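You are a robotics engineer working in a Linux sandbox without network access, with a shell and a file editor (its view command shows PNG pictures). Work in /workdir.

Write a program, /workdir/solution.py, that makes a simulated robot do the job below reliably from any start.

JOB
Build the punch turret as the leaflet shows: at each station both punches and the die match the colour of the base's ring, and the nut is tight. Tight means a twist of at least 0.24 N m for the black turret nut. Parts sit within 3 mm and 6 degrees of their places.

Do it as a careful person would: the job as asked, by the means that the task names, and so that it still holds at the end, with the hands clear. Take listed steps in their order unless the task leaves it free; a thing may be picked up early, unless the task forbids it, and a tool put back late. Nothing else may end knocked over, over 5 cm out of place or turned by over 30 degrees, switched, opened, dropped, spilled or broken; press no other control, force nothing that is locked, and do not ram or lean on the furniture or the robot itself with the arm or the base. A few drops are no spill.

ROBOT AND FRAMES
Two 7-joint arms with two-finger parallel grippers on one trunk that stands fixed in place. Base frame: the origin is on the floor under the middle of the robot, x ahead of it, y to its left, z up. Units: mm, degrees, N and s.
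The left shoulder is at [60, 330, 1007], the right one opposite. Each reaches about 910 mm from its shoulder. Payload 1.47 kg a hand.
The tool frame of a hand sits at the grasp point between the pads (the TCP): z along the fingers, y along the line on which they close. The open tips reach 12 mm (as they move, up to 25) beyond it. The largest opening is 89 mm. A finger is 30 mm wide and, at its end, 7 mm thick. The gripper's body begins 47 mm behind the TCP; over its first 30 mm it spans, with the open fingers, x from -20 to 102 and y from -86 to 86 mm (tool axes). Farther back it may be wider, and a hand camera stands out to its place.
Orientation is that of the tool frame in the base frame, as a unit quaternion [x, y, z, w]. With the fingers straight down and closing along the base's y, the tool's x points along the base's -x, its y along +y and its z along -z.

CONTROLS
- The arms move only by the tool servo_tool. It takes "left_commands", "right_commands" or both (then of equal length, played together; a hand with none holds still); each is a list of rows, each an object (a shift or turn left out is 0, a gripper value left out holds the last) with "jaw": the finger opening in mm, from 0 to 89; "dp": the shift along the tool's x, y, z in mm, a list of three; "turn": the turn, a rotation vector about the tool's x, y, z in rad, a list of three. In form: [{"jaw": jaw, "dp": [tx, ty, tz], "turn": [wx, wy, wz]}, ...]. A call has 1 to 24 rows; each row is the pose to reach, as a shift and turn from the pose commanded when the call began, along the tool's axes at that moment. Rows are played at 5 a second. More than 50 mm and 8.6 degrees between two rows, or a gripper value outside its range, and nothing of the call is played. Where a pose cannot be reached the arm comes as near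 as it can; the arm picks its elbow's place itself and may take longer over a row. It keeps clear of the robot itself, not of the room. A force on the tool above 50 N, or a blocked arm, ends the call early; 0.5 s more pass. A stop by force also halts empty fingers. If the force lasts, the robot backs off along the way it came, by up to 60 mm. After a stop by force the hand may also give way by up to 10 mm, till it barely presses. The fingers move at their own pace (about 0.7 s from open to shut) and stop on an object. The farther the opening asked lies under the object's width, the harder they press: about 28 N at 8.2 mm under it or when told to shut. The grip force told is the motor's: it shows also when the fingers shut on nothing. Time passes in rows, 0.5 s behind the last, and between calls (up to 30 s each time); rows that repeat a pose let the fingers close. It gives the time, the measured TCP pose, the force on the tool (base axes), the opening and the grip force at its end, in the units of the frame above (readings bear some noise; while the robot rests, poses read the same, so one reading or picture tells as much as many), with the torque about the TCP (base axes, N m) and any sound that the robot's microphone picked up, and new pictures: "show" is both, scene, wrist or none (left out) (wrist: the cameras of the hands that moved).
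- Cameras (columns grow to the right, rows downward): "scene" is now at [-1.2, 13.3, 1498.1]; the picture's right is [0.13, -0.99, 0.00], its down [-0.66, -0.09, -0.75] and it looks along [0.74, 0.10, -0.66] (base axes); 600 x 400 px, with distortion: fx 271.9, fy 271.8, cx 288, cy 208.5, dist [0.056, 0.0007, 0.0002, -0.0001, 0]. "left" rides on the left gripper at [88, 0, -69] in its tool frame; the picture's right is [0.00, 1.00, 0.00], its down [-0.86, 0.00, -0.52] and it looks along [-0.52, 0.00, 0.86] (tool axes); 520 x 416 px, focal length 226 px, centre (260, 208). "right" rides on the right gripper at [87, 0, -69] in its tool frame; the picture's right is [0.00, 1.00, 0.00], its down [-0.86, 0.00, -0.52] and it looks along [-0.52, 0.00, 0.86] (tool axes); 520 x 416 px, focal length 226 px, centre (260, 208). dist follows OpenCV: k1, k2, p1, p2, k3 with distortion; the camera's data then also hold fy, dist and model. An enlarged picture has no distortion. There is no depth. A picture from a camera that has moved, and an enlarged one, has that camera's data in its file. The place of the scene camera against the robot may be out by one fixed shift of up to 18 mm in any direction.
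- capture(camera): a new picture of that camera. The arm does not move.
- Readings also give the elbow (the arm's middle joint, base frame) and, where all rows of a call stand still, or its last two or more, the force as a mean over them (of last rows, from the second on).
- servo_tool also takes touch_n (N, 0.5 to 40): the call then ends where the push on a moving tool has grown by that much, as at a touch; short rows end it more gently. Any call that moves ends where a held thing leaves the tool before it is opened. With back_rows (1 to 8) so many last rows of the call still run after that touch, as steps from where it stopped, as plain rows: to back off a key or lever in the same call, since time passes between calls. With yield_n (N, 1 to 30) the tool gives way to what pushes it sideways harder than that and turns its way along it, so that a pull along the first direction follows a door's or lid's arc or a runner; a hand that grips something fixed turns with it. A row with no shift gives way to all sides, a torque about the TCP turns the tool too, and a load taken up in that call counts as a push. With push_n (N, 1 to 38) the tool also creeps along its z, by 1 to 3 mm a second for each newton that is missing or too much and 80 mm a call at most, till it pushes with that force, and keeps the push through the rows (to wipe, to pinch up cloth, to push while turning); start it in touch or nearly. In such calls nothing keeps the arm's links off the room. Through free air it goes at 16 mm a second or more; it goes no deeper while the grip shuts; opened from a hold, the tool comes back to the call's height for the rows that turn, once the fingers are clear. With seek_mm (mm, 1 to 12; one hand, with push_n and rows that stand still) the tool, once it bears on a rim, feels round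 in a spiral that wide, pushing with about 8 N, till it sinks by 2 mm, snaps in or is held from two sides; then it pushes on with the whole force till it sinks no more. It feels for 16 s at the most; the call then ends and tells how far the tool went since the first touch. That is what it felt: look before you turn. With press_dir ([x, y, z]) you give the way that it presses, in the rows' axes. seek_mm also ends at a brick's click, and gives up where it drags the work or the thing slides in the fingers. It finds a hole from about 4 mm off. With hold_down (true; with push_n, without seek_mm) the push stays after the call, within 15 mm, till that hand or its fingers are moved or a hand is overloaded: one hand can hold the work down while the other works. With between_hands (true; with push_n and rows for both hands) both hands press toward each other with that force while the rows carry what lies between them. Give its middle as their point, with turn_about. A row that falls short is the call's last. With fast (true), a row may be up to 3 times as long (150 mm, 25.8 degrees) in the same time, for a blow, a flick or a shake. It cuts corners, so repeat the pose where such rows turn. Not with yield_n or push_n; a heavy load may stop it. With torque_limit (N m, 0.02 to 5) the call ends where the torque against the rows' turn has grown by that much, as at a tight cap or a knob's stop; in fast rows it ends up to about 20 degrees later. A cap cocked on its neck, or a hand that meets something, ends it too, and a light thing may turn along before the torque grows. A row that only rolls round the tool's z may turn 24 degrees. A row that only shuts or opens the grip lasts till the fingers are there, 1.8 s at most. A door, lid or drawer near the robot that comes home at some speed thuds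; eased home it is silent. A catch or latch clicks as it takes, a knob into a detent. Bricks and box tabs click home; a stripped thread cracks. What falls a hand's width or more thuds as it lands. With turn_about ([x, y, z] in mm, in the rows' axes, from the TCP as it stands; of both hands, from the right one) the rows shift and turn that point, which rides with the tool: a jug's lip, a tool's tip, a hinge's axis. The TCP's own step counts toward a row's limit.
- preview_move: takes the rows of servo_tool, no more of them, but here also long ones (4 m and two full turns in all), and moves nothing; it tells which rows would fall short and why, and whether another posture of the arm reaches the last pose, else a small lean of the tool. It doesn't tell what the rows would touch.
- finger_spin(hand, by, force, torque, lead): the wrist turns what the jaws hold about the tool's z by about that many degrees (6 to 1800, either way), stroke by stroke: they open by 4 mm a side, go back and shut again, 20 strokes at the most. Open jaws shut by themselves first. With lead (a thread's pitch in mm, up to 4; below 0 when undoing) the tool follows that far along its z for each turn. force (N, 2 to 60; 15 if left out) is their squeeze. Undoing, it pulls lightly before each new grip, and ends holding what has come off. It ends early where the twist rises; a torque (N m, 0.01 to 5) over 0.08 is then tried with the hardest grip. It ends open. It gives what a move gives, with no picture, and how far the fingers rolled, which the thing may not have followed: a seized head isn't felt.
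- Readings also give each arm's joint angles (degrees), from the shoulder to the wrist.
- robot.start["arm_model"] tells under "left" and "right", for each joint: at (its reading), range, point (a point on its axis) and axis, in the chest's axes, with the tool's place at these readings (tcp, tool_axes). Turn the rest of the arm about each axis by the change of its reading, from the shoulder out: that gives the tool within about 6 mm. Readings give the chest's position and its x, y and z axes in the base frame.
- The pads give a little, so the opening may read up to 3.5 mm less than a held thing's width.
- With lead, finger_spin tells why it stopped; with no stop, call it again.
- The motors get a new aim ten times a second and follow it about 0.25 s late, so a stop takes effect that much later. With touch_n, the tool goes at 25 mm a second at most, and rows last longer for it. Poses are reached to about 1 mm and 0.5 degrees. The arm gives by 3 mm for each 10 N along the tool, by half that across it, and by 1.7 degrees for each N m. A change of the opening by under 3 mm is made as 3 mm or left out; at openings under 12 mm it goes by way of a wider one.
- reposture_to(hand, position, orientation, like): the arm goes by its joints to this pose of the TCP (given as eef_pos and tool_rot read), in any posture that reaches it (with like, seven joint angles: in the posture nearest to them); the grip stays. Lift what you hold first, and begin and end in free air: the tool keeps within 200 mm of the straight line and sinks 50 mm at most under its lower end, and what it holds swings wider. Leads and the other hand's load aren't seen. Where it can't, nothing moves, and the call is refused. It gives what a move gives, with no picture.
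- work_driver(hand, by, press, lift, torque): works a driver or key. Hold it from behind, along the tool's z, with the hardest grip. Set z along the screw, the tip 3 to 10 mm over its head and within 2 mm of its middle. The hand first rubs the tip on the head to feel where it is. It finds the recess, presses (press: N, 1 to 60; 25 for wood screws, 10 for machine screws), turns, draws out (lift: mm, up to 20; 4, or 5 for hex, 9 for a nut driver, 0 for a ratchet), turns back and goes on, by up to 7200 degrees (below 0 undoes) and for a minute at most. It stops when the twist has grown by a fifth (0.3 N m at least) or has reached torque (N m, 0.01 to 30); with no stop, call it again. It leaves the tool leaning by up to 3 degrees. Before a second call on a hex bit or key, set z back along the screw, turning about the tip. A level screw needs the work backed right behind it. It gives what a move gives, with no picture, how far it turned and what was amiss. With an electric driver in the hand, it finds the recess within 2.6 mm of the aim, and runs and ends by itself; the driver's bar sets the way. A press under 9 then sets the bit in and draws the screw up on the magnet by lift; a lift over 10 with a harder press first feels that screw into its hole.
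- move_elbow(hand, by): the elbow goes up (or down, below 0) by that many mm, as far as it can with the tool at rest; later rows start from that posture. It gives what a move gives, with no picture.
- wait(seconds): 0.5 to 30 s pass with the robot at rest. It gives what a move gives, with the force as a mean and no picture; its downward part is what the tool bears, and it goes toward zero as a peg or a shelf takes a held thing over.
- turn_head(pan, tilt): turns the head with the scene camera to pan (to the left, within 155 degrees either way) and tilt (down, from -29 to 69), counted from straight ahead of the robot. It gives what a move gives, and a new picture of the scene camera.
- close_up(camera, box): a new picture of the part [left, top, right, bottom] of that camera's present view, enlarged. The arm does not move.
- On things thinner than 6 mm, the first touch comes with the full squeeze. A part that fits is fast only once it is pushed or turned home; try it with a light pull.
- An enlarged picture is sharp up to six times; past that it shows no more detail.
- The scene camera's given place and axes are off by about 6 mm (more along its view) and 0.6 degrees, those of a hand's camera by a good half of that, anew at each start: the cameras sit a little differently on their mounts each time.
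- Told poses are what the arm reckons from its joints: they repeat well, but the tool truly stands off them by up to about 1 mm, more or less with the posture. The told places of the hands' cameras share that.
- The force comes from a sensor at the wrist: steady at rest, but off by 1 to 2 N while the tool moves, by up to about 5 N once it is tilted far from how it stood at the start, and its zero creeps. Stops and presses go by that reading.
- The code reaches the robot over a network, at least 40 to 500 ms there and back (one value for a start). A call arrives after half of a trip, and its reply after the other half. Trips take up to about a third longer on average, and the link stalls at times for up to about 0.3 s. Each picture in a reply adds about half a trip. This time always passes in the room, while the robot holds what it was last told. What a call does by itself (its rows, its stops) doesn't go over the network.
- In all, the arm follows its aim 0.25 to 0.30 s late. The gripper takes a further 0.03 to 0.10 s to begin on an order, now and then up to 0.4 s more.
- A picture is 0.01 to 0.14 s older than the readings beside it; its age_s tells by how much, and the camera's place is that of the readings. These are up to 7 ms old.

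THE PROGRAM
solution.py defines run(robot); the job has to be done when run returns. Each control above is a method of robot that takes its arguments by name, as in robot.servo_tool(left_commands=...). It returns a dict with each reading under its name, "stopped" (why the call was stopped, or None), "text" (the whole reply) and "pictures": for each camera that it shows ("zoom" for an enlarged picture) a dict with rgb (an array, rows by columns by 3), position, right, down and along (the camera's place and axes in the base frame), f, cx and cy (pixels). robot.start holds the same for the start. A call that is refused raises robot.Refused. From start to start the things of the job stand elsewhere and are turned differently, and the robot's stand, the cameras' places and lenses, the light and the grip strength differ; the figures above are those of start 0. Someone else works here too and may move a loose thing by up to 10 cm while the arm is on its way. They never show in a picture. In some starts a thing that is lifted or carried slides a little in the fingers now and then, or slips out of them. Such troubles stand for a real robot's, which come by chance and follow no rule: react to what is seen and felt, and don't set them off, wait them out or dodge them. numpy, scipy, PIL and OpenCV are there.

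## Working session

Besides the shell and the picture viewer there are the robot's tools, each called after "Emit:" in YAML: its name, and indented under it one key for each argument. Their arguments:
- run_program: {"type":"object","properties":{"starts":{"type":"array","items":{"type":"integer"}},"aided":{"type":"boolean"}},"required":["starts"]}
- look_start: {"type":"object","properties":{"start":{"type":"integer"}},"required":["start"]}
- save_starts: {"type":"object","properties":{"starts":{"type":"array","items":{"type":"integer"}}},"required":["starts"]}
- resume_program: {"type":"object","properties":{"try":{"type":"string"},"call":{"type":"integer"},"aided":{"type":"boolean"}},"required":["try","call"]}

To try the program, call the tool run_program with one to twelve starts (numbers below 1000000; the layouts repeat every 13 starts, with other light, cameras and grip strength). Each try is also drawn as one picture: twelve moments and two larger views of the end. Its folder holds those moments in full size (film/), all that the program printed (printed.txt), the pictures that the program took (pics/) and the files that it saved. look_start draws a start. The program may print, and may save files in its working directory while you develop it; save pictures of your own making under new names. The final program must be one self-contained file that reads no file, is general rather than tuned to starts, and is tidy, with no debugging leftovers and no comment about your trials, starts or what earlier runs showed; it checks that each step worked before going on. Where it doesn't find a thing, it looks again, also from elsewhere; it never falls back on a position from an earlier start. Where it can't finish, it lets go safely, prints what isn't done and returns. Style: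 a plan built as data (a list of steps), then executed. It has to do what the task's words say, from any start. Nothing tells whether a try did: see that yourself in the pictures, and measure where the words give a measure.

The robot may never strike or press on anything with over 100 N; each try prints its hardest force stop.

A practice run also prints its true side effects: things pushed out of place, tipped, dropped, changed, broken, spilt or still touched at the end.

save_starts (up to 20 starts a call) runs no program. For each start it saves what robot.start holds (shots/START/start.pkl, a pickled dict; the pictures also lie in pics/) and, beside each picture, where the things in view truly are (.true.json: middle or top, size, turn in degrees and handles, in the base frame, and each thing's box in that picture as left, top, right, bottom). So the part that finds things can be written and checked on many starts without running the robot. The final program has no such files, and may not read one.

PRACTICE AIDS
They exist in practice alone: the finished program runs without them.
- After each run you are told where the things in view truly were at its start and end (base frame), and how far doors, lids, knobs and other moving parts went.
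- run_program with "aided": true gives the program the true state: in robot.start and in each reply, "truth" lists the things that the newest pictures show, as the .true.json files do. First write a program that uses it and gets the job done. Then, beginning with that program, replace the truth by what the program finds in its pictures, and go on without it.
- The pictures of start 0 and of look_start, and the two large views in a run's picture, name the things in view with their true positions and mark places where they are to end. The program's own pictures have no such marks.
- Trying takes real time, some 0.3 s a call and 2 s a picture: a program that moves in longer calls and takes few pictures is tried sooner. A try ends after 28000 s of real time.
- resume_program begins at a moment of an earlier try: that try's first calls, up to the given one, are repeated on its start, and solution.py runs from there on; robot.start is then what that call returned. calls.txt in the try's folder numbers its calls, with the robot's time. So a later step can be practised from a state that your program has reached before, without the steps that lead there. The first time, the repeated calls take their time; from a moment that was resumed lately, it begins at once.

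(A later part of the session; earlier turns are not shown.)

```bash
cd /workdir; ls runs/027_start3; wc runs/027_start3/log.txt; cut -c1-200 runs/027_start3/log.txt | head -250
```

```text
calls.txt
fails.pkl
film
film.png
ims.pkl
log.txt
moves.txt
pics
printed.txt
solution.py
states.pkl
  373  6161 34709 runs/027_start3/log.txt
== 0 calibrate the right hand camera #0 t0 real0
  [0] #12 base 1.00/882  d [-14.7   6.9   1.8] lean0.2 yaw16.9 err[-1.6  1.8  3.7] tilt0 dyaw-0.1
  [1] #17 base 1.00/805  d [ 0.9 -0.   3.3] lean0.2 yaw16.8 err[-0.7  2.   3.3] tilt0 dyaw-0.2
  [2] #21 base 1.00/920  d [-1.5 -3.2  3.7] lean0.2 yaw16.8 err[-2.  -1.5  3.7] tilt0 dyaw-0.2
  [3] #25 base 1.00/912  d [-0.4  2.4  3.6] lean0.1 yaw16.9 err[-2.5  1.   3.6] tilt0 dyaw-0.1
  [4] #28 base 1.00/952  d [1.9 1.1 3.8] lean0.1 yaw16.9 err[-0.6  2.1  3.8] tilt0 dyaw-0.1
  [5] #32 base 1.00/810  d [-2.1 -2.6  3.5] lean0.3 yaw16.8 err[-2.8 -0.7  3.5] tilt0 dyaw-0.2
  mount [ 1.3 -0.3  3.7] [-0.09  0.09  0.06] err[-0.4  0.2  0. ] tilt0 dyaw-0.2
== 1 calibrate the left hand camera #32 t53 real65
  [6] #36 base 1.00/815  d [ 4.3 -1.4 -1.8] lean0.4 yaw17.0 err[ 3.4 -0.6 -1.8] tilt0 dyaw-0.0
  [7] #39 base 1.00/918  d [-2.4 -1.8 -1.3] lean0.3 yaw16.9 err[ 1.8 -2.5 -1.3] tilt0 dyaw-0.1
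  [8] #43 base 1.00/902  d [ 2.2  4.6 -1. ] lean0.4 yaw17.0 err[ 3.1  1.6 -1. ] tilt0 dyaw-0.0
  [9] #46 base 1.00/815  d [ 0.1 -2.8 -1.2] lean0.4 yaw16.9 err[ 3.4 -0.6 -1.2] tilt0 dyaw-0.1
  [10] #49 base 1.00/920  d [-0.6 -1.5 -1.9] lean0.2 yaw17.0 err[ 3.2 -2.3 -1.9] tilt0 dyaw0.0
  [11] #53 base 1.00/925  d [ 1.4  2.7 -0.3] lean0.4 yaw16.9 err[ 4.   0.4 -0.3] tilt0 dyaw-0.1
  mount [-0.1  1.2 -2.1] [-0.22 -0.01  0.06] err[1.4 0.  0. ] tilt0 dyaw-0.1
== 2 find the parts #53 t93 real110
  [12] #59 base 1.00/895  d [ 3.1 -6.3  9.9] lean0.8 yaw16.3 err[ 3.1 -5.6  9.9] tilt0 dyaw-0.7
  fixtures [('board', [683.0, 333.0], -5.2), ('rack plate', [574.0, -180.0], -5.5), ('leaflet', [821.0, -24.0], -3.7)]
== 3 bring the base within reach #63 t97 real144
  [13] #67 base 1.00/458  d [-0.4 -0.4 -0.4] lean0.2 yaw16.8 err[ 1.2 -0.  -0.4] tilt0 dyaw-0.2
  [14] #70 base 1.00/262  d [0.3 0.  0.2] lean0.4 yaw16.8 err[ 1.3  0.3 -0.2] tilt0 dyaw-0.2
  grip left w20.0 h-73 c3.3 [  24   18  -19  107   80   59 -113]
  [15] #82 base 0.98/425  d [ 0.5 -0.6 -0.2] lean0.1 yaw-3.1 err[ 0.8  0.2 -0.2] tilt0 dyaw-0.1
== 4 read the colours of the rings #82 t138 real180
  [16] #86 base 1.00/835  d [0.2 0.4 0.2] lean0.0 yaw-3.0 err[ 0.8  0.6 -0. ] tilt0 dyaw-0.0
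== 5 fit the lower punch at the far right #86 t145 real189
  [17] #91 green lower punch 0.87/162  d [-2.5 -0.4  1.8] lean0.0  err[-1.1  0.8  1.8] tilt0
  [18] #94 green lower punch 0.79/114  d [ 0.5  0.3 -0.9] lean0.1  err[-0.6  1.   0.9] tilt0
  grip right w18.8 h10 c10.2 [ 28   4   4 149  34 -37 -17]
  [19] #98 green lower punch 0.81/72  d [-0.2  0.   1.3] lean0.4  err[-1.1  0.2  1.8] tilt0
   refused reposture_to it found no way there; nothing moved [ 38.  -8.  -1. 122. 111. -26. -98.] [ 23.  -8.   1. 128.  84.  16. -92.]
  [20] #105 green lower punch 0.81/80  d [-1.3  0.7  1.1] lean0.3  err[-1.  -0.   2.9] tilt0
  [21] #105 base 0.99/758  d [-1.8 -0.2  0.1] lean0.1 yaw-3.1 err[-1.1  0.3  0.1] tilt0 dyaw-0.1
  [22] #108 green lower punch 0.83/84  d [ 0.1  0.4 -0.9] lean0.1  err[-1.4 -0.4  2.3] tilt0
  [23] #108 base 0.99/588  d [-0.1  0.1  0.1] lean0.1 yaw-3.1 err[-1.3  0.3  0.1] tilt0 dyaw-0.1
   #114 servo_tool [613.2  49.2 967.6] F [-0.2, -0.3, 0.4] w 18.8 stopped in row 6 (right hand): the force on the tool changed by as muc 
   #115 servo_tool [613.1  49.2 967.6] F [-0.2, 0.0, 1.0] w 18.8 stopped in row 2 (right hand): the force on the tool changed by as muc 
  [24] #117 green lower punch 0.77/51  d [-0.1 -0.3  1.2] lean0.6  err[-1.3 -0.1  3.8] tilt0
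  seated True over 3.6 drop 0.0 h107
  [25] #122 base 0.99/792  d [ 0.2  0.  -0.2] lean0.1 yaw-3.1 err[-1.1  0.3 -0.1] tilt0 dyaw-0.1
  [26] #122 green lower punch 0.86/145  d [ 0.6 -0.6  2.5] lean0.2  err[-0.9 -0.5  2.6] tilt0
== 6 fit the lower punch at the near left #122 t199 real276
  [27] #128 green lower punch 0.85/156  d [-1.  -0.3  2. ] lean0.2  err[0.3 0.7 1.9] tilt0
  [28] #131 green lower punch 0.80/123  d [ 0.5 -0.2 -1.4] lean0.2  err[0.8 0.5 0.5] tilt0
  grip left w18.8 h-40 c2.6 [ 36  20   1 127  -5 -27   3]
  [29] #135 green lower punch 0.78/70  d [-0.1  0.9  0.6] lean0.5  err[0.8 0.3 0.8] tilt0
   OFF #137 left dt2.3 way15 off12 [ 40.  14.  -5. 125. -13. -20.  11.] -> [ 44.   3. -17. 140. -24. -24.  18.] got [ 32.   3.  -4. 140. -21. -24.  15.] at [ 543.    4. 1010.] None | 
  [30] #141 green lower punch 0.79/70  d [-0.2 -0.1  2.1] lean0.2  err[-0.1  0.3  3.2] tilt0
  [31] #141 base 1.00/710  d [ 1.6 -0.   0. ] lean0.0 yaw-3.0 err[ 0.6  0.4 -0. ] tilt0 dyaw0.0
  [32] #144 green lower punch 0.89/110 alt5(vs88)  d [  5.8  -4.7 -10.9] lean8.9  err[ 0.8  0.2 -7.9] tilt0
  [33] #144 base 1.00/565  d [ 0.2 -0.2  0. ] lean0.1 yaw-3.0 err[ 0.9  0.3 -0. ] tilt0 dyaw-0.0
  [34] #148 green lower punch 0.86/99 alt1(vs63)  d [-0.6 -0.7  9.8] lean1.7  err[0.  1.7 2.3] tilt9
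  [35] #148 base 0.93/515  d [-0.1  0.2  0.1] lean0.1 yaw-3.0 err[0.8 0.5 0.1] tilt0 dyaw-0.0
   #150 servo_tool [537.9 135.9 983.4] F [0.0, 0.0, -1.5] w 18.8 stopped in row 4 (left hand): the force on the tool changed by as much 
   #151 servo_tool [537.9 136.2 983.6] F [-0.6, -0.4, 1.4] w 18.8 stopped in row 3 (left hand): the force on the tool changed by as much 
   #152 servo_tool [540.2 133.2 970.1] F [0.0, 0.0, 0.5] w 18.8 stopped in row 3 (left hand): it sank and bears again, or is held from stopped in row 3 (left hand): it sank and bears again, or is held
  [36] #154 green lower punch 0.91/106 alt2(vs34)  d [ 0.3  0.  -3.2] lean1.0  err[-0.4  1.8 -1.4] tilt10
  seated True over -0.4 drop 0.0 h-31
  [37] #159 base 0.98/775  d [-0.1 -0.2 -0.3] lean0.1 yaw-3.0 err[ 0.7  0.4 -0.3] tilt0 dyaw-0.0
  [38] #159 green lower punch 0.93/169  d [-4.9  4.   3.1] lean0.5  err[0.1 0.6 3.1] tilt0
SETBACK #159 t264 the green lower punch does not sit right
  [39] #165 base 0.99/805  d [0.2 0.3 0.2] lean0.1 yaw-3.0 err[ 0.9  0.7 -0.1] tilt0 dyaw-0.0
  [40] #165 green lower punch 0.96/167  d [0.1 0.2 2.3] lean0.5  err[0.2 0.9 5.4] tilt0
  [41] #168 green lower punch 0.87/148  d [-0.4 -0.3 -2. ] lean0.3  err[-0.1  0.6  3.4] tilt0
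  [42] #171 green lower punch 0.96/166  d [ 0.5 -0.2 -1.5] lean0.2  err[0.6 0.4 1.8] tilt0
  grip left w18.8 h-24 c4.3 [ 26  -2  -6 157  -6 -34   3]
  [43] #176 green lower punch 0.89/94  d [0.6 0.1 1. ] lean1.2  err[0.1 0.3 3.1] tilt1
  [44] #182 green lower punch 0.94/105  d [-0.1  0.1  0.3] lean0.3  err[0.5 0.6 3.3] tilt0
  [45] #182 base 0.99/695  d [-0.5 -0.3 -0.3] lean0.1 yaw-3.1 err[ 0.5  0.4 -0.4] tilt0 dyaw-0.1
  [46] #185 green lower punch 0.86/89  d [-0.   0.1 -0.7] lean0.5  err[1.  0.7 2.8] tilt0
  [47] #185 base 0.99/555  d [ 0.3 -0.1  0.1] lean0.1 yaw-3.0 err[ 0.8  0.4 -0.3] tilt0 dyaw-0.0
   #191 servo_tool [538.5 144.  968.7] F [0.3, 0.2, -0.3] w 18.8 stopped in row 6 (left hand): the force on the tool changed by as much 
   #192 servo_tool [538.5 144.2 968.6] F [0.3, 0.1, 0.3] w 18.8 stopped in row 2 (left hand): the force on the tool changed by as much 
  [48] #194 green lower punch 0.87/68  d [-0.6 -0.4  0.7] lean0.6  err[-0.   0.4  2.7] tilt0
  seated True over 3.1 drop 0.0 h-58
  [49] #199 base 0.99/735  d [-0.1  0.   0.1] lean0.2 yaw-3.1 err[ 0.7  0.4 -0.2] tilt0 dyaw-0.1
  [50] #199 green lower punch 0.87/150  d [0.2 0.6 2. ] lean0.4  err[0.2 0.7 1.6] tilt0
== 7 fit the lower punch at the near right #199 t321 real453
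  [51] #206 red lower punch 0.93/190  d [-2.5 -0.2  2.5] lean0.1  err[-1.6 -0.2  2.3] tilt0
  [52] #209 red lower punch 0.80/117  d [ 0.3  0.3 -2.1] lean0.1  err[-1.3  0.3  0.2] tilt0
  grip right w18.8 h50 c2.8 [-21  20  -4 124 -97 -59  42]
  [53] #214 red lower punch 0.78/64  d [-0.5  0.5  1.2] lean0.3  err[-0.9  0.5  1.6] tilt0
  [54] #221 red lower punch 0.82/70  d [0.1 0.5 2.5] lean0.8  err[-1.4  0.1  4.4] tilt0
  [55] #221 base 0.99/542  d [-1.5  0.6  0.1] lean0.1 yaw-3.1 err[-0.9  1.1 -0.1] tilt0 dyaw-0.1
  [56] #224 red lower punch 0.83/78  d [-0.3 -0.4 -2. ] lean0.9  err[-1.7  0.5  1.7] tilt1
  [57] #224 base 0.98/438  d [-0.1 -0.2 -0.1] lean0.1 yaw-3.2 err[-1.   0.9 -0.2] tilt0 dyaw-0.2
   #230 servo_tool [531.3  56.7 966.7] F [-0.4, -0.1, 0.5] w 18.8 stopped in row 6 (right hand): the force on the tool changed by as muc 
   #231 servo_tool [531.3  56.7 966.6] F [-0.1, 0.2, 0.7] w 18.8 stopped in row 2 (right hand): the force on the tool changed by as muc 
  [58] #233 red lower punch 0.72/40  d [-0.1  0.5  2.3] lean1.5  err[-1.3 -0.2  4.3] tilt0
  seated True over 4.4 drop 0.0 h42
  [59] #238 base 0.98/608  d [ 0.2 -0.   0.2] lean0.1 yaw-3.1 err[-0.9  0.8 -0. ] tilt0 dyaw-0.1
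  [60] #238 red lower punch 0.88/155  d [-0.1 -0.9  2.7] lean0.5  err[-1.1 -0.4  2.6] tilt0
== 8 fit the lower punch at the far left #238 t380 real533
  [61] #245 red lower punch 0.87/160  d [-0.8  0.2  1.8] lean0.1  err[0.6 0.5 1.8] tilt0
  [62] #248 red lower punch 0.77/110  d [ 0.5 -0.1 -2.6] lean0.4  err[ 1.3  0.1 -0.7] tilt0
  grip left w18.8 h-50 c7.1 [ 37  32   9 108  -7 -19   0]
  [63] #253 red lower punch 0.80/87 alt7(vs62)  d [  5.   -6.4 -14.2] lean8.9  err[  1.   -0.4 -14.9] tilt0
  [64] #256 red lower punch 0.78/32 alt2(vs26)  d [ 5.5 -7.8 -1.3] lean16.6  err[  3.   -3.8 -17.9] tilt0
  [65] #265 red lower punch 0.72/61 alt3(vs10)  d [4.8 6.6 9.6] lean7.7  err[ 2.2  2.2 -9.9] tilt17
  [66] #265 base 0.97/685  d [ 1.6 -0.9 -0.2] lean0.1 yaw-3.0 err[ 0.8 -0.1 -0.2] tilt0 dyaw0.0
  [67] #268 red lower punch 0.75/32 alt2(vs23)  d [  0.5  -0.3 -17.5] lean0.8  err[  2.    1.6 -27.5] tilt9
  [68] #268 base 0.85/355  d [-0.3  0.4 -0.1] lean0.1 yaw-3.0 err[ 0.5  0.2 -0.3] tilt0 dyaw-0.0
  [69] #274 red lower punch 0.68/43 alt6(vs35)  d [ 4.5  6.6 -7.6] lean6.8  err[  2.9   4.1 -35.3] tilt9
  seated True over -10.7 drop 0.0 h-121
  [70] #279 base 0.85/468  d [ 0.2 -0.1 -0. ] lean0.1 yaw-3.0 err[ 0.8  0.1 -0.3] tilt0 dyaw-0.0
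  [71] #279 red lower punch 0.33/-65 NO d [-0.5 -5.4  0.7] lean6.7  err[ 7.  15.5  0.1] tilt30
SETBACK #279 t442 the red lower punch does not sit right
  [72] hunt #287 red lower punch [(0.05, 2, [477, 301, 902], 90), (0.0, 0, [467, 273, 920], 65)] [([607, 110, 949], 30), ([542, 67, 949], 0)]
  [73] hunt #299 red lower punch [(0.49, -4, [933, -43, 902], 91), (0.46, -19, [932, -43, 902], 93)] [([607, 110, 949], 30), ([542, 67, 949], 0)]
  [74] hunt #302 red lower punch [(0.66, 21, [964, -25, 898], 154), (0.63, 17, [966, -18, 900], 148)] [([607, 110, 949], 30), ([542, 67, 949], 0)]
  confirm False
  [75] hunt #305 red lower punch [(0.48, -10, [855, -111, 901], 150), (0.47, -12, [855, -111, 900], 149)] [([607, 110, 949], 30), ([542, 67, 949], 0)]
  [76] hunt #308 red lower punch [(0.72, 83, [837, -125, 901], 28), (0.59, 12, [885, -91, 901], 151)] [([607, 110, 949], 30), ([542, 67, 949], 0)]
  [77] hunt #313 red lower punch [(0.58, 34, [838, -103, 899], 29), (0.72, 27, [836, -115, 909], 150)] [([607, 110, 949], 30), ([542, 67, 949], 0)]
  confirm False
  [78] hunt #317 red lower punch [(0.62, 13, [579, 64, 916], 87), (0.56, 5, [580, 58, 916], 88)] [([607, 110, 949], 30), ([542, 67, 949], 0)]
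  [79] hunt #320 red lower punch [(0.58, 11, [580, 67, 912], 114), (0.4, -18, [598, 76, 917], 28)] [([607, 110, 949], 30), ([542, 67, 949], 0)]
  [80] hunt #324 red lower punch [(0.7, 27, [611, 62, 918], 37), (0.71, 22, [611, 67, 915], 149)] [([607, 110, 949], 30), ([542, 67, 949], 0)]
  [81] hunt #329 red lower punch [(0.7, 25, [608, 58, 920], 36), (0.78, 22, [601, 58, 923], 150)] [([607, 110, 949], 30), ([542, 67, 949], 0)]
  confirm False
  [82] hunt #333 red lower punch [(0.54, 5, [559, 91, 1020], 109), (0.49, -1, [534, 80, 1009], 80)] [([607, 110, 949], 30), ([542, 67, 949], 0)]
  [83] hunt #336 red lower punch [(0.66, 49, [585, 110, 1021], 26), (0.61, 33, [586, 110, 1020], 26)] [([607, 110, 949], 30), ([542, 67, 949], 0)]
  [84] hunt #339 red lower punch [(0.73, 27, [571, 125, 1018], 153), (0.72, 26, [571, 125, 1018], 153)] [([607, 110, 949], 30), ([542, 67, 949], 0)]
  confirm False
  [85] hunt #342 red lower punch [(0.39, -57, [558, 74, 1011], 42), (0.36, -68, [561, 76, 1010], 30)] [([607, 110, 949], 30), ([542, 67, 949], 0)]
  [86] hunt #345 red lower punch [(0.3, -30, [518, 31, 1010], 148), (0.41, -35, [544, 107, 1011], 32)] [([607, 110, 949], 30), ([542, 67, 949], 0)]
  confirm False
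  [87] hunt #348 red lower punch [(0.27, -64, [563, 102, 1020], 120), (0.24, -71, [563, 100, 1023], 119)] [([607, 110, 949], 30), ([542, 67, 949], 0)]
  [88] hunt #351 red lower punch [(0.3, 10, [501, 49, 1017], 115), (0.0, 0, [375, 85, 914], 115)] [([607, 110, 949], 30), ([542, 67, 949], 0)]
  [89] hunt #355 red lower punch [(0.0, 0, [626, 74, 943], 115), (0.0, 0, [657, 211, 914], 115)] [([607, 110, 949], 30), ([542, 67, 949], 0)]
  [90] hunt #358 red lower punch [(0.0, 0, [631, 164, 943], 115), (0.0, 0, [623, 157, 927], 115)] [([607, 110, 949], 30), ([542, 67, 949], 0)]
  [91] hunt #362 red lower punch [(0.35, 8, [553, 75, 919], 88), (0.25, 8, [554, 82, 918], 91)] [([607, 110, 949], 30), ([542, 67, 949], 0)]
  [92] hunt #365 red lower punch [(0.5, 0, [566, 107, 1024], 64), (0.37, -22, [575, 110, 942], 112)] [([607, 110, 949], 30), ([542, 67, 949], 0)]
  [93] hunt #368 red lower punch [(0.48, -6, [589, 112, 1015], 26), (0.48, -6, [586, 113, 1025], 26)] [([607, 110, 949], 30), ([542, 67, 949], 0)]
  [94] hunt #371 red lower punch [(0.75, 25, [561, 123, 1021], 153), (0.71, 25, [567, 126, 1021], 153)] [([607, 110, 949], 30), ([542, 67, 949], 0)]
  [95] hunt #374 red lower punch [(0.74, 29, [554, 116, 1017], 150), (0.74, 29, [553, 116, 1017], 151)] [([607, 110, 949], 30), ([542, 67, 949], 0)]
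  confirm False
  [96] hunt #377 red lower punch [(0.28, 8, [585, 126, 927], 115), (0.33, 7, [568, 127, 927], 114)] [([607, 110, 949], 30), ([542, 67, 949], 0)]
  [97] hunt #380 red lower punch [(0.4, 15, [621, 133, 944], 115), (0.38, 15, [616, 129, 944], 116)] [([607, 110, 949], 30), ([542, 67, 949], 0)]
  [98] hunt #384 red lower punch [(0.17, 7, [615, 108, 926], 115), (0.12, 5, [609, 108, 926], 116)] [([607, 110, 949], 30), ([542, 67, 949], 0)]
  [99] hunt #388 red lower punch [(0.6, 11, [618, 132, 935], 56), (0.3, 9, [631, 131, 951], 58)] [([607, 110, 949], 30), ([542, 67, 949], 0)]
  [100] hunt #391 red lower punch [(0.87, 165, [608, 111, 949], 30), (0.84, 155, [609, 111, 949], 31)] [([607, 110, 949], 30), ([542, 67, 949], 0)]
  [101] hunt #395 red lower punch [(0.89, 130, [608, 111, 950], 30), (0.86, 123, [608, 111, 950], 30)] [([607, 110, 949], 30), ([542, 67, 949], 0)]
  confirm True [608. 111. 949.] lean30 dir-102 err[1.5 0.7 0. ] tilt30
  [102] #400 red lower punch 0.91/185  d [ 0.5 -0.8  1.8] lean30.0  err[1.6 0.1 1.9] tilt30
  [103] #403 red lower punch 0.72/91  d [-0.1 -0.2 -1.6] lean30.0  err[ 1.5 -0.1  0.3] tilt30
  grip left w19.2 h-132 c25.5 [   1   42   14   61   19   94 -105]
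  [104] #407 red lower punch 0.64/37  d [-0.2 -0.2 -0.9] lean29.5  err[0.7 0.1 0.1] tilt29
  [105] #412 red lower punch 0.67/44  d [ 0.1 -0.3  0.2] lean0.5  err[0.5 0.2 0.7] tilt1
  [106] #412 base 0.96/525  d [-0.3 -0.1  0.1] lean0.1 yaw-3.1 err[ 0.6 -0.  -0.2] tilt0 dyaw-0.1
  [107] #415 red lower punch 0.67/48  d [0.6 0.1 0.2] lean0.1  err[0.9 0.5 0.4] tilt0
  [108] #415 base 0.97/452  d [0.2 0.  0.1] lean0.1 yaw-3.1 err[ 0.8  0.  -0.1] tilt0 dyaw-0.1
   #417 servo_tool [613.6 154.2 952.2] F [0.0, -0.1, 0.1] w 18.8 stopped in row 6 (left hand): the force on the tool changed by as much 
  [109] #419 red lower punch 0.65/34  d [-0.  -0.1 -0.1] lean0.3  err[0.4 0.1 0.4] tilt0
  seated True over 0.6 drop 0.0 h-94
  [110] #424 base 0.98/642  d [-0.2  0.1 -0.1] lean0.1 yaw-3.1 err[ 0.6  0.1 -0.2] tilt0 dyaw-0.1
  [111] #424 red lower punch 0.80/116  d [-0.2  1.2  1.8] lean0.2  err[0.4 1.3 1.6] tilt0
== 9 fit the die table #424 t779 real1054
  [112] #428 die table 0.89/262  d [ 0.8  1.1 -0.4] lean0.3 yaw-5.0 err[ 0.2  0.6 -0.1] tilt0 dyaw0.0
  [113] #431 die table 0.84/187  d [ 0.5 -0.1 -0.2] lean0.2 yaw-5.6 err[ 0.7  0.6 -0.2] tilt0 dyaw-0.6
  grip left w35.2 h-25 c6.1 [ -7 -12   2 144  71  22 -92]
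  [114] #436 die table 0.84/158  d [0.6 0.9 0. ] lean0.3 yaw-5.6 err[ 1.1  0.5 -0.5] tilt0 dyaw-0.6
  [115] #441 die table 0.79/134  d [ 0.1 -0.7 -1.3] lean0.8 yaw-3.4 err[ 1.2  0.5 -2. ] tilt1 dyaw-0.4
  [116] #441 base 0.95/632  d [0.2 0.5 0.4] lean0.1 yaw-3.0 err[0.8 0.6 0.3] tilt0 dyaw-0.0
  [117] #446 die table 0.78/130  d [-0.2  0.1  0.6] lean0.1 yaw-3.1 err[ 0.6  0.9 -1.6] tilt1 dyaw-0.1
  [118] #446 base 0.00/0 NO d [0. 0. 0.] lean0.1 yaw-3.0 err[0.8 0.6 0.3] tilt0 dyaw-0.0
  [119] #452 die table 0.84/100  d [-0.   0.1 -1. ] lean0.8 yaw-3.3 err[ 0.9  0.6 -2.6] tilt1 dyaw-0.3
  seated True over -2.4 drop 0.0 h-22
  [120] #457 base 0.00/0 NO d [0. 0. 0.] lean0.1 yaw-3.0 err[0.8 0.6 0.3] tilt0 dyaw-0.0
  [121] #457 die table 0.89/208  d [-0.4  0.4 -1.6] lean0.2 yaw-3.3 err[ 0.9  0.8 -0.8] tilt0 dyaw-0.3
== 10 fit the die at the far right #457 t834 real1149
  [122] #463 green die 0.98/228  d [-1.1 -0.9  1. ] lean0.6  err[-1.   0.5  1.1] tilt0
  [123] #466 green die 0.97/162  d [-0.3  0.2 -0.7] lean0.5  err[-1.2  0.7  0.3] tilt0
  grip right w29.2 h110 c10.9 [ -10   19    9  112   51   83 -134]
  [124] #470 green die 0.97/142  d [-1.1 -0.2  0.1] lean0.5  err[-1.5 -0.3  0. ] tilt0
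  [125] #476 green die 0.97/142  d [-0.1  0.1  0. ] lean0.3  err[-1.5  0.1  0.5] tilt0
  [126] #476 die table 0.71/140  d [-1.6 -0.5 -0.4] lean0.0 yaw-3.3 err[-0.9  0.   0.3] tilt0 dyaw-0.3
  [127] #479 green die 0.97/145  d [-0.1 -0.   0. ] lean0.3  err[-1.1  0.5  0.7] tilt0
  [128] #479 die table 0.86/176  d [-0.1 -0.1 -0.3] lean0.1 yaw-3.5 err[-1. -0.  0.] tilt0 dyaw-0.5
  [129] #487 green die 0.97/142  d [ 0.  -0.2 -0.1] lean0.2  err[-1.  -0.4  0.8] tilt0
  seated True over 7.3 drop 6.8 h112
  [130] #492 die table 0.85/225  d [ 0.3 -0.1  0.3] lean0.1 yaw-3.2 err[-0.7 -0.1  0.3] tilt0 dyaw-0.2
  [131] #492 green die 1.00/168  d [0.8 0.7 0.4] lean0.2  err[-1.2  0.3  0. ] tilt0
== 11 fit the die at the near left #492 t882 real1228
  [132] #498 green die 0.98/232  d [-0.4 -0.   1.5] lean0.6  err[0.8 0.9 1.5] tilt0
  [133] #501 green die 0.97/182  d [ 0.3 -0.3 -0.9] lean0.8  err[1.1 0.6 0.6] tilt0
  grip left w30.0 h-50 c4.9 [ 40  17  -6 137 -26 -36  15]
  [134] #506 green die 0.97/170  d [ 1.1 -0.   0.1] lean1.5  err[0.2 0.3 0.3] tilt0
  [135] #513 green die 0.97/175  d [-0.1  0.1 -0. ] lean0.2  err[0.9 0.5 0.3] tilt1
  [136] #513 die table 0.78/176  d [ 1.7  0.2 -0.4] lean0.1 yaw-2.8 err[ 1.   0.1 -0.2] tilt0 dyaw0.2
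  [137] #516 green die 0.97/175  d [-0.1 -0.   0.2] lean0.2  err[0.6 0.5 1.2] tilt1
  [138] #516 die table 0.85/180  d [ 0.  -0.2 -0.3] lean0.1 yaw-3.1 err[ 1.1 -0.  -0.5] tilt0 dyaw-0.1
   #520 servo_tool [ 535.8  141.9 1027.3] F [0.4, 0.2, -1.1] w 30.0 stopped in row 4 (left hand): the force on the tool changed by as much 
  [139] #523 green die 0.99/195  d [-1.9  1.5  2.9] lean4.6  err[-0.6  1.2  3.9] tilt2
  seated True over 10.9 drop 7.7 h-43
  [140] #528 die table 0.86/219  d [ 0.  -0.  -0.1] lean0.1 yaw-2.9 err[ 1.1 -0.  -0.5] tilt0 dyaw0.1
  [141] #528 green die 0.81/128  d [ 0.1 -0.1  3.8] lean3.6  err[-0.6  1.2  2.8] tilt0
SETBACK #528 t937 the green die does not sit right
  [142] #534 green die 0.83/132  d [ 0.4 -0.2 -0.4] lean3.2  err[-0.3  1.1  2.4] tilt0
  [143] #537 green die 0.96/160  d [ 0.4 -0.8 -1.2] lean3.0  err[0.1 0.4 1.2] tilt0
  grip left w29.2 h-53 c9.9 [  25  -14  -10  138   80   30 -103]
  [144] #542 green die 0.97/150  d [ 1.  -0.1  0.1] lean2.4  err[1.1 0.2 1.4] tilt0
   OFF #544 left dt3.1 way68 off24 [ 41. -20. -24. 136.  61.  27. -85.] -> [ 24. -32.  -4. 161.  -5.  -9.   2.] got [ 27. -31.  -0. 161.  19.  -9. -17.] at [ 482.  159. 1065.] None | 
  [145] #546 green die 0.97/182 alt7(vs148)  d [-0.2 -0.2 -0.9] lean1.8  err[0.3 0.5 1. ] tilt2
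  [146] #546 die table 0.81/243  d [-0.2  0.4  0.8] lean0.1 yaw-2.7 err[0.9 0.4 0.2] tilt0 dyaw0.3
  [147] #549 green die 0.97/170  d [ 0.2 -0.3  0.2] lean1.6  err[-0.   0.   0.9] tilt4
  [148] #549 die table 0.81/164  d [-0.1 -0.1 -0.1] lean0.1 yaw-2.8 err[0.9 0.3 0.1] tilt0 dyaw0.2
   #551 servo_tool [ 532.4  139.2 1035.8] F [-0.8, 0.4, -1.7] w 29.2 stopped in row 5 (left hand): the force on the tool changed by as much 
   #552 servo_tool [ 532.1  139.4 1035.3] F [-1.3, 0.6, -1.5] w 29.2 stopped in row 3 (left hand): the force on the tool changed by as much 
   #553 servo_tool [ 532.5  138.7 1024. ] F [0.7, 0.1, 1.0] w 29.2 stopped in row 3 (left hand): it sank and bears again, or is held from stopped in row 3 (left hand): it sank and bears again, or is h
  [149] #555 green die 1.00/158  d [-0.1  0.2 -0.3] lean1.2  err[0.7 0.  0.5] tilt1
  seated True over 0.9 drop 0.0 h-23
  [150] #560 die table 0.87/274  d [0.1 0.4 0.4] lean0.1 yaw-2.9 err[0.9 0.7 0.5] tilt0 dyaw0.1
  [151] #560 green die 1.00/168  d [0.3 0.2 0.4] lean1.1  err[ 1.1  0.2 -0. ] tilt0
== 12 fit the die at the near right #560 t984 real1369
  [152] #566 red die 0.98/232  d [-1.9 -0.8  1.3] lean0.6  err[-1.2 -0.   1.4] tilt0
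  [153] #569 red die 0.97/162  d [ 0.3  0.3 -0.9] lean0.5  err[-0.9  0.2  0.5] tilt0
  grip right w29.2 h60 c5.3 [ -34   20    6  132 -106  -61   34]
  [154] #573 red die 0.97/138  d [-0.9  0.5 -0.1] lean0.4  err[-0.4  0.4  0.5] tilt0
   OFF #576 right dt1.6 way25 off12 [ 46.  10. -60. 142. -86. -60.  40.] -> [ 69.   2. -61. 148. -61. -41.  32.] got [ 57.   1. -49. 148. -61. -40.  32.] at [490. -78. 976.] None | 
  [155] #580 red die 0.97/138  d [ 0.2 -0.1 -0.2] lean0.0  err[-0.7  0.1  0.6] tilt0
  [156] #580 die table 0.87/457  d [-1.4 -0.3 -0. ] lean0.2 yaw-2.9 err[-0.5  0.4  0.4] tilt0 dyaw0.1
  [157] #583 red die 0.97/140  d [-0.1 -0.1  0. ] lean0.1  err[-0.7  0.7  0. ] tilt0
  [158] #583 die table 0.90/445  d [-0.   0.1  0.1] lean0.2 yaw-2.9 err[-0.5  0.5  0.5] tilt0 dyaw0.1
  [159] #591 red die 0.99/180 alt6(vs140)  d [-1.5 -1.3  1.7] lean4.9  err[-1.8  0.3  2.2] tilt0
  seated True over 8.0 drop 6.6 h42
  [160] #596 die table 0.91/489  d [-0.1 -0.2  0.2] lean0.2 yaw-3.0 err[-0.6  0.3  0.7] tilt0 dyaw0.0
  [161] #596 red die 0.82/132  d [ 0.1 -0.4  2.9] lean4.0  err[-1.8 -1.2  3.1] tilt0
== 13 fit the die at the far left #596 t1036 real1444
  [162] #603 red die 0.98/232  d [-0.2  0.   1.4] lean0.6  err[0.4 0.5 1.5] tilt0
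  [163] #606 red die 0.97/182  d [ 0.1 -0.4 -0.4] lean0.8  err[0.5 0.  1. ] tilt0
  grip left w29.2 h-60 c8.8 [ 44  29  -3 117 -36 -29  24]
  [164] #610 red die 0.99/162  d [ 0.9  0.6 -0.3] lean1.0  err[1.4 0.1 0.7] tilt0
   OFF #612 left dt1.7 way30 off15 [ 13.  22.  36. 119. -18. -15.   1.] -> [-19.  27.  64. 130. -18. -13. -12.] got [-17.  26.  59. 129. -33. -13.   3.] at [ 472. -131.  970.] None | 
  [165] #621 red die 0.86/125  d [-0.   0.6 -0.3] lean0.2  err[1.  0.7 1. ] tilt1
  [166] #621 die table 0.90/532  d [ 1.8 -0.3 -0.5] lean0.2 yaw-2.8 err[1.1 0.  0.2] tilt0 dyaw0.2
  [167] #624 red die 0.96/160  d [0.3 0.2 0.1] lean0.3  err[ 1.2 -0.1  1. ] tilt1
  [168] #624 die table 0.94/479  d [ 0.1 -0.2  0.3] lean0.1 yaw-2.8 err[ 1.2 -0.2  0.5] tilt0 dyaw0.2
  [169] #632 red die 1.00/202  d [1.3 2.5 3.4] lean5.1  err[1.7 1.8 4. ] tilt1
  seated True over 9.1 drop 6.4 h-118
  [170] #637 die table 0.91/542  d [-0.   0.3 -0.1] lean0.1 yaw-2.8 err[1.2 0.  0.4] tilt0 dyaw0.2
  [171] #637 red die 0.81/128  d [-0.4  0.1  3.3] lean4.2  err[1.4 2.  3.2] tilt0
SETBACK #637 t1099 the red die does not sit right
  [172] #643 red die 0.83/132  d [-0.5 -0.7 -0.5] lean3.8  err[1.  1.3 2.7] tilt0
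  [173] #646 red die 0.96/160  d [-0.3 -0.7 -1.3] lean3.6  err[0.7 0.7 1.4] tilt0
   #647 servo_tool [ 616.6  142.4 1028.6] F [0.2, 0.4, 1.0] w 0.0 stopped in row 1 (left hand): the held thing left the tool; the comman 
SETBACK #647 t1114 the hand did not close on the red die
  [174] hunt #656 red die [(0.0, 0, [462, 251, 901], 180), (0.0, 0, [555, 104, 938], 115)] [([615, 127, 992], 0), ([540, 70, 992], 0)]
  [175] hunt #668 red die [(0.62, 25, [732, 153, 905], 89), (0.62, 25, [733, 153, 905], 89)] [([615, 127, 992], 0), ([540, 70, 992], 0)]
```

```bash
cd /workdir; cut -c1-200 runs/027_start3/log.txt | sed -n 251,380p
```

```text
  [176] hunt #671 red die [(0.0, -100, [733, 119, 905], 105), (0.0, -105, [739, 117, 905], 90)] [([615, 127, 992], 0), ([540, 70, 992], 0)]
  [177] hunt #675 red die [(0.07, -136, [709, 207, 907], 151), (0.05, -137, [712, 205, 906], 180)] [([615, 127, 992], 0), ([540, 70, 992], 0)]
  confirm False
  [178] hunt #679 red die [(0.4, -32, [508, 63, 999], 125), (0.4, -33, [510, 55, 999], 133)] [([615, 127, 992], 0), ([540, 70, 992], 0)]
  [179] hunt #682 red die [(0.3, -25, [500, 39, 994], 150), (0.38, -38, [507, 35, 993], 117)] [([615, 127, 992], 0), ([540, 70, 992], 0)]
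  confirm False
  [180] hunt #685 red die [(0.0, 0, [597, 196, 905], 90), (0.0, 0, [597, 187, 908], 115)] [([615, 127, 992], 0), ([540, 70, 992], 0)]
  [181] hunt #689 red die [(0.62, 28, [617, 121, 992], 97), (0.0, 0, [520, 291, 905], 90)] [([615, 127, 992], 0), ([540, 70, 992], 0)]
  [182] hunt #692 red die [(0.81, 127, [618, 124, 994], 22), (0.76, 115, [619, 126, 995], 26)] [([615, 127, 992], 0), ([540, 70, 992], 0)]
  [183] hunt #695 red die [(1.0, 167, [615, 128, 993], 0), (0.79, 97, [616, 126, 990], 3)] [([615, 127, 992], 0), ([540, 70, 992], 0)]
  confirm True [616. 127. 992.] lean1 dir153 err[0.6 0.3 0.2] tilt0
  [184] #698 die table 0.87/479  d [-0.2  0.7 -0. ] lean0.2 yaw-7.2 err[1.  0.8 0.3] tilt0 dyaw-0.2
  [185] #698 red die 1.00/168  d [-0.4 -0.   0.4] lean0.8  err[0.2 0.2 0.6] tilt0
== 14 fit the spacer #698 t1209 real1678
  [186] #702 spacer 0.97/226  d [0.6 1.4 0.7] lean0.2  err[0.6 0.7 0.7] tilt0
  [187] #705 spacer 1.00/192  d [ 0.4 -0.1 -0.1] lean0.2  err[1.  0.5 0.6] tilt0
  grip left w36.0 h-20 c6.4 [  1  42   2  80  36  19 -48]
  [188] #709 spacer 1.00/144  d [ 0.4  0.5 -0.3] lean0.3  err[1.1 0.5 0.3] tilt0
  [189] #718 spacer 1.00/144  d [-0.1 -0.2 -0.1] lean0.2  err[ 1.1 -0.2  0.3] tilt0
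  [190] #718 die table 0.89/464  d [ 0.  -0.3  0.1] lean0.2 yaw-7.5 err[1.1 0.4 0.4] tilt0 dyaw-0.5
  [191] #721 spacer 0.96/168 alt5(vs138)  d [-6.7  5.7  2. ] lean13.1  err[-1.7  3.   1.5] tilt1
  [192] #721 die table 0.92/292  d [ 0.2 -0.2  0.1] lean0.2 yaw-7.7 err[1.3 0.2 0.5] tilt0 dyaw-0.7
  [193] #726 spacer 1.00/143  d [ 0.7 -0.9 -0.3] lean1.5  err[-2.6  1.8  0.5] tilt13
  [194] #726 die table 0.96/344  d [-0.1 -0.1  0.1] lean0.2 yaw-7.6 err[1.2 0.1 0.6] tilt0 dyaw-0.6
   #732 servo_tool [ 571.6  100.7 1140.3] F [0.7, 0.7, -1.2] w 36.0 stopped in row 6 (left hand): the force on the tool changed by as much 
   #733 servo_tool [ 571.6  100.8 1140.1] F [0.4, 0.7, -0.6] w 36.0 stopped in row 3 (left hand): the force on the tool changed by as much 
   #734 servo_tool [ 567.6  103.  1060.4] F [-0.2, 0.4, 0.1] w 36.0  
  [195] #736 spacer 0.94/86  d [ 6.3 -1.2  0.1] lean4.1  err[2.7 1.  0. ] tilt1
  seated True over 0.9 drop 0.0 h-24
  [196] #741 die table 0.93/538  d [-0.2  0.3  0. ] lean0.2 yaw-7.5 err[1.  0.4 0.6] tilt0 dyaw-0.5
  [197] #741 spacer 0.99/178  d [-3.2 -0.8  0.5] lean1.1  err[0.6 0.5 0.6] tilt0
== 15 fit the guide #741 t1282 real1820
  [198] #746 guide 0.86/221  d [ 0.9  1.3 -0.3] lean0.1 yaw-4.9 err[ 0.8  0.3 -0.5] tilt0 dyaw0.1
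  [199] #749 guide 0.83/160  d [ 0.1  0.1 -0.1] lean0.2 yaw-4.3 err[ 0.9  0.5 -0.6] tilt0 dyaw0.7
  grip left w35.2 h-24 c6.3 [  3  18  -5 111  65  21 -81]
  [200] #754 guide 0.83/154  d [0.8 0.7 0. ] lean0.3 yaw-5.9 err[ 0.7  0.5 -1.1] tilt0 dyaw0.1
  [201] #760 guide 0.89/174  d [-0.1 -0.1 -0. ] lean0.9 yaw-8.0 err[ 0.6 -0.2 -0.6] tilt1 dyaw0.0
  [202] #760 die table 0.92/704  d [0.  0.5 0.1] lean0.2 yaw-7.4 err[1.  0.9 0.7] tilt0 dyaw-0.4
  [203] #766 guide 0.87/170  d [ 0.7 -0.1 -0.5] lean0.1 yaw-7.8 err[ 0.7  0.3 -0.7] tilt0 dyaw0.2
  [204] #766 die table 0.00/0 NO d [0. 0. 0.] lean0.2 yaw-7.4 err[1.  0.9 0.7] tilt0 dyaw-0.4
   #771 servo_tool [ 572.3  100.9 1120.2] F [2.0, 0.5, -7.5] w 34.8 stopped in row 13 (left hand): the force on the tool changed by as muc 
  [205] #774 guide 0.86/164  d [-0.1  0.3  0. ] lean0.1 yaw-7.7 err[ 1.1  0.7 -1.2] tilt0 dyaw-0.7
  seated True over -0.4 drop 0.0 h-25
  [206] #779 die table 0.00/0 NO d [0. 0. 0.] lean0.2 yaw-7.4 err[1.  0.9 0.7] tilt0 dyaw-0.4
  [207] #779 guide 0.91/249  d [-0.2  0.1 -0.2] lean0.1 yaw-7.7 err[0.9 0.8 0. ] tilt0 dyaw-0.7
== 16 put the nut on #779 t1338 real1954
  [208] #784 nut 1.00/64  d [ 1.4  2.  -1.2] lean0.2  
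  [209] #787 nut 0.91/57  d [-0.2 -0.1  0.1] lean0.2  
  grip left w35.5 h-20 c2.4 [ -5  44   2  75  42  24 -58]
  [210] #791 nut 1.00/54  d [ 0.5  0.9 -0.3] lean0.2  
  [211] #800 nut 1.00/55  d [-0.1 -0.1 -0.6] lean0.2  
  [212] #800 guide 0.88/214  d [-0.3 -0.3 -0.3] lean0.0 yaw-7.6 err[ 1.   0.8 -0.1] tilt0 dyaw-0.6
  [213] #803 nut 0.98/64 alt2(vs53)  d [ 1.6 -0.7  1.1] lean7.5  
  [214] #803 guide 0.93/126  d [ 0.2 -0.4 -0. ] lean0.0 yaw-7.7 err[ 1.2  0.4 -0.2] tilt0 dyaw-0.7
  [215] #808 nut 1.00/53  d [-0.9  0.2 -1.3] lean0.5  
  seated True over -1.0 drop 0.0 h-23
  [216] #813 guide 0.87/173  d [-0.2 -0.   0. ] lean0.0 yaw-7.4 err[ 1.   0.4 -0.1] tilt0 dyaw-0.4
  [217] #813 nut 1.00/81  d [ 0.5 -0.3 -1.4] lean0.2  
== 17 tighten the nut #813 t1388 real2057
  [218] #817 guide 0.88/195  d [ 0.3  0.7 -0. ] lean0.0 yaw-6.4 err[ 1.3  1.1 -0.2] tilt0 dyaw0.6
   #825 finger_spin [ 577.2   98.6 1125. ] F [0.2, 0.6, -0.2] w 52.8  fingers rolled: 900.0 | strokes: 7
   #829 finger_spin [ 577.4   98.7 1124.8] F [0.5, 0.6, -0.1] w 50.8  fingers rolled: 900.0 | strokes: 7
   #831 finger_spin [ 576.6   98.4 1127. ] F [0.4, 0.6, 0.0] w 50.8 the twist at the wrist rose to the torque asked for fingers rolled: 380.0 | strokes: 5 | stopped: the twist at the wrist rose to the
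  [219] #833 nut 0.67/27  d [-0.6 -0.1 -0. ] lean0.1  
== 18 fit the upper punch at the far left #834 t1574 real2503
  [220] #839 red upper punch 0.90/156  d [-1.5  0.4  0.6] lean0.1  err[1.  0.1 0.9] tilt0
  [221] #842 red upper punch 0.89/106  d [-0.2  0.3 -0.7] lean0.1  err[1.  0.4 0.2] tilt0
  grip left w24.8 h-30 c12.8 [ 44  48   4  65 -64  18  69]
  [222] #847 red upper punch 0.85/112  d [-0.3 -0.1 -0.2] lean0.7  err[ 0.7  0.5 -0.9] tilt0
  [223] #856 red upper punch 0.81/98  d [ 1.6  1.7 -0.1] lean1.3  err[ 1.5  0.5 -0.7] tilt0
  [224] #856 guide 0.81/96  d [-0.2 -0.7  0.2] lean0.0 yaw-6.7 err[ 1.   0.4 -0. ] tilt0 dyaw0.3
  [225] #859 red upper punch 0.83/106  d [-1.3 -1.4 -0.2] lean1.1  err[ 1.1 -0.1 -0.2] tilt1
  [226] #859 guide 0.83/70  d [ 0.3 -0.2  0.2] lean0.0 yaw-7.0 err[1.3 0.2 0.2] tilt0 dyaw-0.0
  [227] #862 red upper punch 0.82/104  d [-0.8 -0.8  0.3] lean0.5  err[ 0.9 -0.  -0. ] tilt0
  [228] #862 guide 0.91/96  d [-0.2  0.   0.1] lean0.0 yaw-7.0 err[1.1 0.2 0.3] tilt0 dyaw-0.0
  [229] #867 red upper punch 0.94/84  d [ 0.1 -0.2 -0.1] lean0.2  err[ 0.5 -1.1 -0.8] tilt1
  seated True over 21.4 drop 21.2 h-46
  [230] #872 guide 0.81/104  d [-0.1  0.1 -0.3] lean0.0 yaw-6.8 err[1.  0.4 0. ] tilt0 dyaw0.2
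  [231] #872 red upper punch 1.00/110  d [-1.1  1.2  0.4] lean0.5  err[0.5 0.9 1.2] tilt0
== 19 fit the upper punch at the far right #872 t1635 real2592
  [232] #877 green upper punch 0.86/142  d [-2.9  0.3  0.7] lean0.1  err[-1.   0.8  1. ] tilt0
  [233] #880 green upper punch 0.94/106  d [-0.   0.2 -0.9] lean0.0  err[-1.   1.1  0.1] tilt0
  grip right w24.8 h80 c9.2 [ -13   22   12   98   62   67 -112]
  [234] #884 green upper punch 0.88/110  d [-0.2 -0.2 -0. ] lean0.8  err[-0.7  0.5 -0.4] tilt1
  [235] #889 green upper punch 0.95/108 alt7(vs88)  d [-1.2  4.1 -0.9] lean1.9  err[-1.8  2.3 -0.8] tilt0
  [236] #889 guide 0.89/252  d [-1.4 -0.2  0.4] lean0.1 yaw-6.4 err[-0.4  0.1  0.4] tilt0 dyaw0.6
  [237] #892 green upper punch 0.98/106  d [-0.7  2.3  0.1] lean1.6  err[-2.4  3.4 -1.5] tilt2
  [238] #892 guide 0.93/218  d [ 0.1 -0.1 -0.1] lean0.1 yaw-6.1 err[-0.3  0.   0.3] tilt0 dyaw0.9
  [239] #899 green upper punch 0.97/106  d [-0.2  0.2 -0.2] lean0.2  err[-2.3  3.2 -1.5] tilt4
  [240] #899 guide 0.95/233  d [ 0.1  0.  -0. ] lean0.1 yaw-6.1 err[-0.2  0.1  0.3] tilt0 dyaw0.9
   #902 servo_tool [ 609.4   48.4 1109.5] F [-4.5, -0.8, 0.0] w 24.8 stopped in row 24 (right hand): the force on the tool changed by as mu 
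  [241] #904 green upper punch 1.00/100  d [-0.  -1.6  1.2] lean0.2  err[-1.   0.3  0.2] tilt0
  seated True over 1.4 drop 0.0 h99
  [242] #909 guide 0.91/278  d [-0.3  0.2 -0.2] lean0.1 yaw-6.2 err[-0.5  0.2  0.1] tilt0 dyaw-0.2
  [243] #909 green upper punch 0.92/92  d [ 0.1 -0.2  0.5] lean0.3  err[-1.   0.3  1.3] tilt0
== 20 fit the upper punch at the near left #909 t1695 real2694
  [244] #915 green upper punch 0.92/166  d [-1.  -0.3  0.5] lean0.2  err[0.6 0.4 0.8] tilt0
  [245] #918 green upper punch 0.87/108  d [-0.  -0.1 -0.4] lean0.2  err[0.6 0.4 0.3] tilt0
  grip left w24.8 h0 c4.6 [ 38  28   6  91 -81  39 101]
  [246] #922 green upper punch 0.83/112  d [-0.5 -0.1 -0.5] lean0.4  err[ 1.  -0.3 -0.7] tilt0
   refused reposture_to it found no way there; nothing moved [ 35. -15.   7. 135. -85.  18.  98.] [ 17. -29.  10. 157. -37. -12.  38.]
  [247] #931 green upper punch 0.96/104 alt7(vs84)  d [ 5.7 -4.8 -0.4] lean4.6  err[ 3.5 -2.4 -0.6] tilt0
  [248] #931 guide 0.93/348  d [1.8 0.3 0.1] lean0.1 yaw-6.2 err[1.2 0.5 0.2] tilt0 dyaw-0.2
  [249] #934 green upper punch 0.90/94  d [-0.8  0.1 -0.4] lean0.1  err[ 3.5 -2.2 -1.7] tilt4
  [250] #934 guide 0.94/273  d [-0.1  0.  -0.2] lean0.1 yaw-6.1 err[ 1.2  0.5 -0. ] tilt0 dyaw-0.1
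  [251] #938 green upper punch 1.00/98  d [-0.8  1.7  1.9] lean0.8  err[-0.   1.2 -0. ] tilt1
  seated True over 0.4 drop 0.0 h-51
  [252] #943 guide 0.94/356  d [-0.   0.   0.2] lean0.2 yaw-6.2 err[1.1 0.6 0.2] tilt0 dyaw-0.2
  [253] #943 green upper punch 0.94/102  d [-0.6  0.2  1. ] lean1.0  err[-0.5  1.4  1.6] tilt0
== 21 fit the upper punch at the near right #943 t1756 real2805
  [254] #948 red upper punch 0.90/160  d [-2.6  0.7  0.6] lean0.1  err[-0.5  0.4  1. ] tilt0
  [255] #951 red upper punch 0.94/110  d [ 0.1 -0.3 -0.6] lean0.1  err[-0.4  0.1  0.3] tilt0
  grip right w24.8 h10 c3.5 [  3   4  10 140   7 -24  -6]
  [256] #957 red upper punch 0.85/102  d [ 0.3  0.5 -0.5] lean0.1  err[-0.7  0.3 -1.1] tilt0
  [257] #963 red upper punch 0.87/108  d [-0.5  0.6  0.4] lean0.2  err[-0.8  0.5  0.1] tilt0
  [258] #963 guide 0.90/398  d [-1.7 -0.   0.3] lean0.2 yaw-6.0 err[-0.6  0.5  0.5] tilt0 dyaw-0.0
  [259] #966 red upper punch 0.75/72  d [-0.8  0.1  0.2] lean0.5  err[-1.4  1.3  0. ] tilt0
  [260] #966 guide 0.97/295  d [ 0.2  0.3 -0.3] lean0.2 yaw-6.2 err[-0.4  0.8  0.2] tilt0 dyaw-0.2
  [261] #974 red upper punch 0.97/92  d [-0.7 -0.6 -0.2] lean0.8  err[-1.7  0.9  0.1] tilt1
  seated True over 1.4 drop 1.6 h38
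  [262] #979 guide 0.92/406  d [-0.4 -0.2  0.1] lean0.2 yaw-6.0 err[-0.8  0.7  0.2] tilt0 dyaw-0.0
  [263] #979 red upper punch 0.93/100  d [ 0.  -0.3  0.5] lean0.6  err[-1.8  0.4  1.2] tilt0
== 22 withdraw the hands #979 t1809 real2888
```

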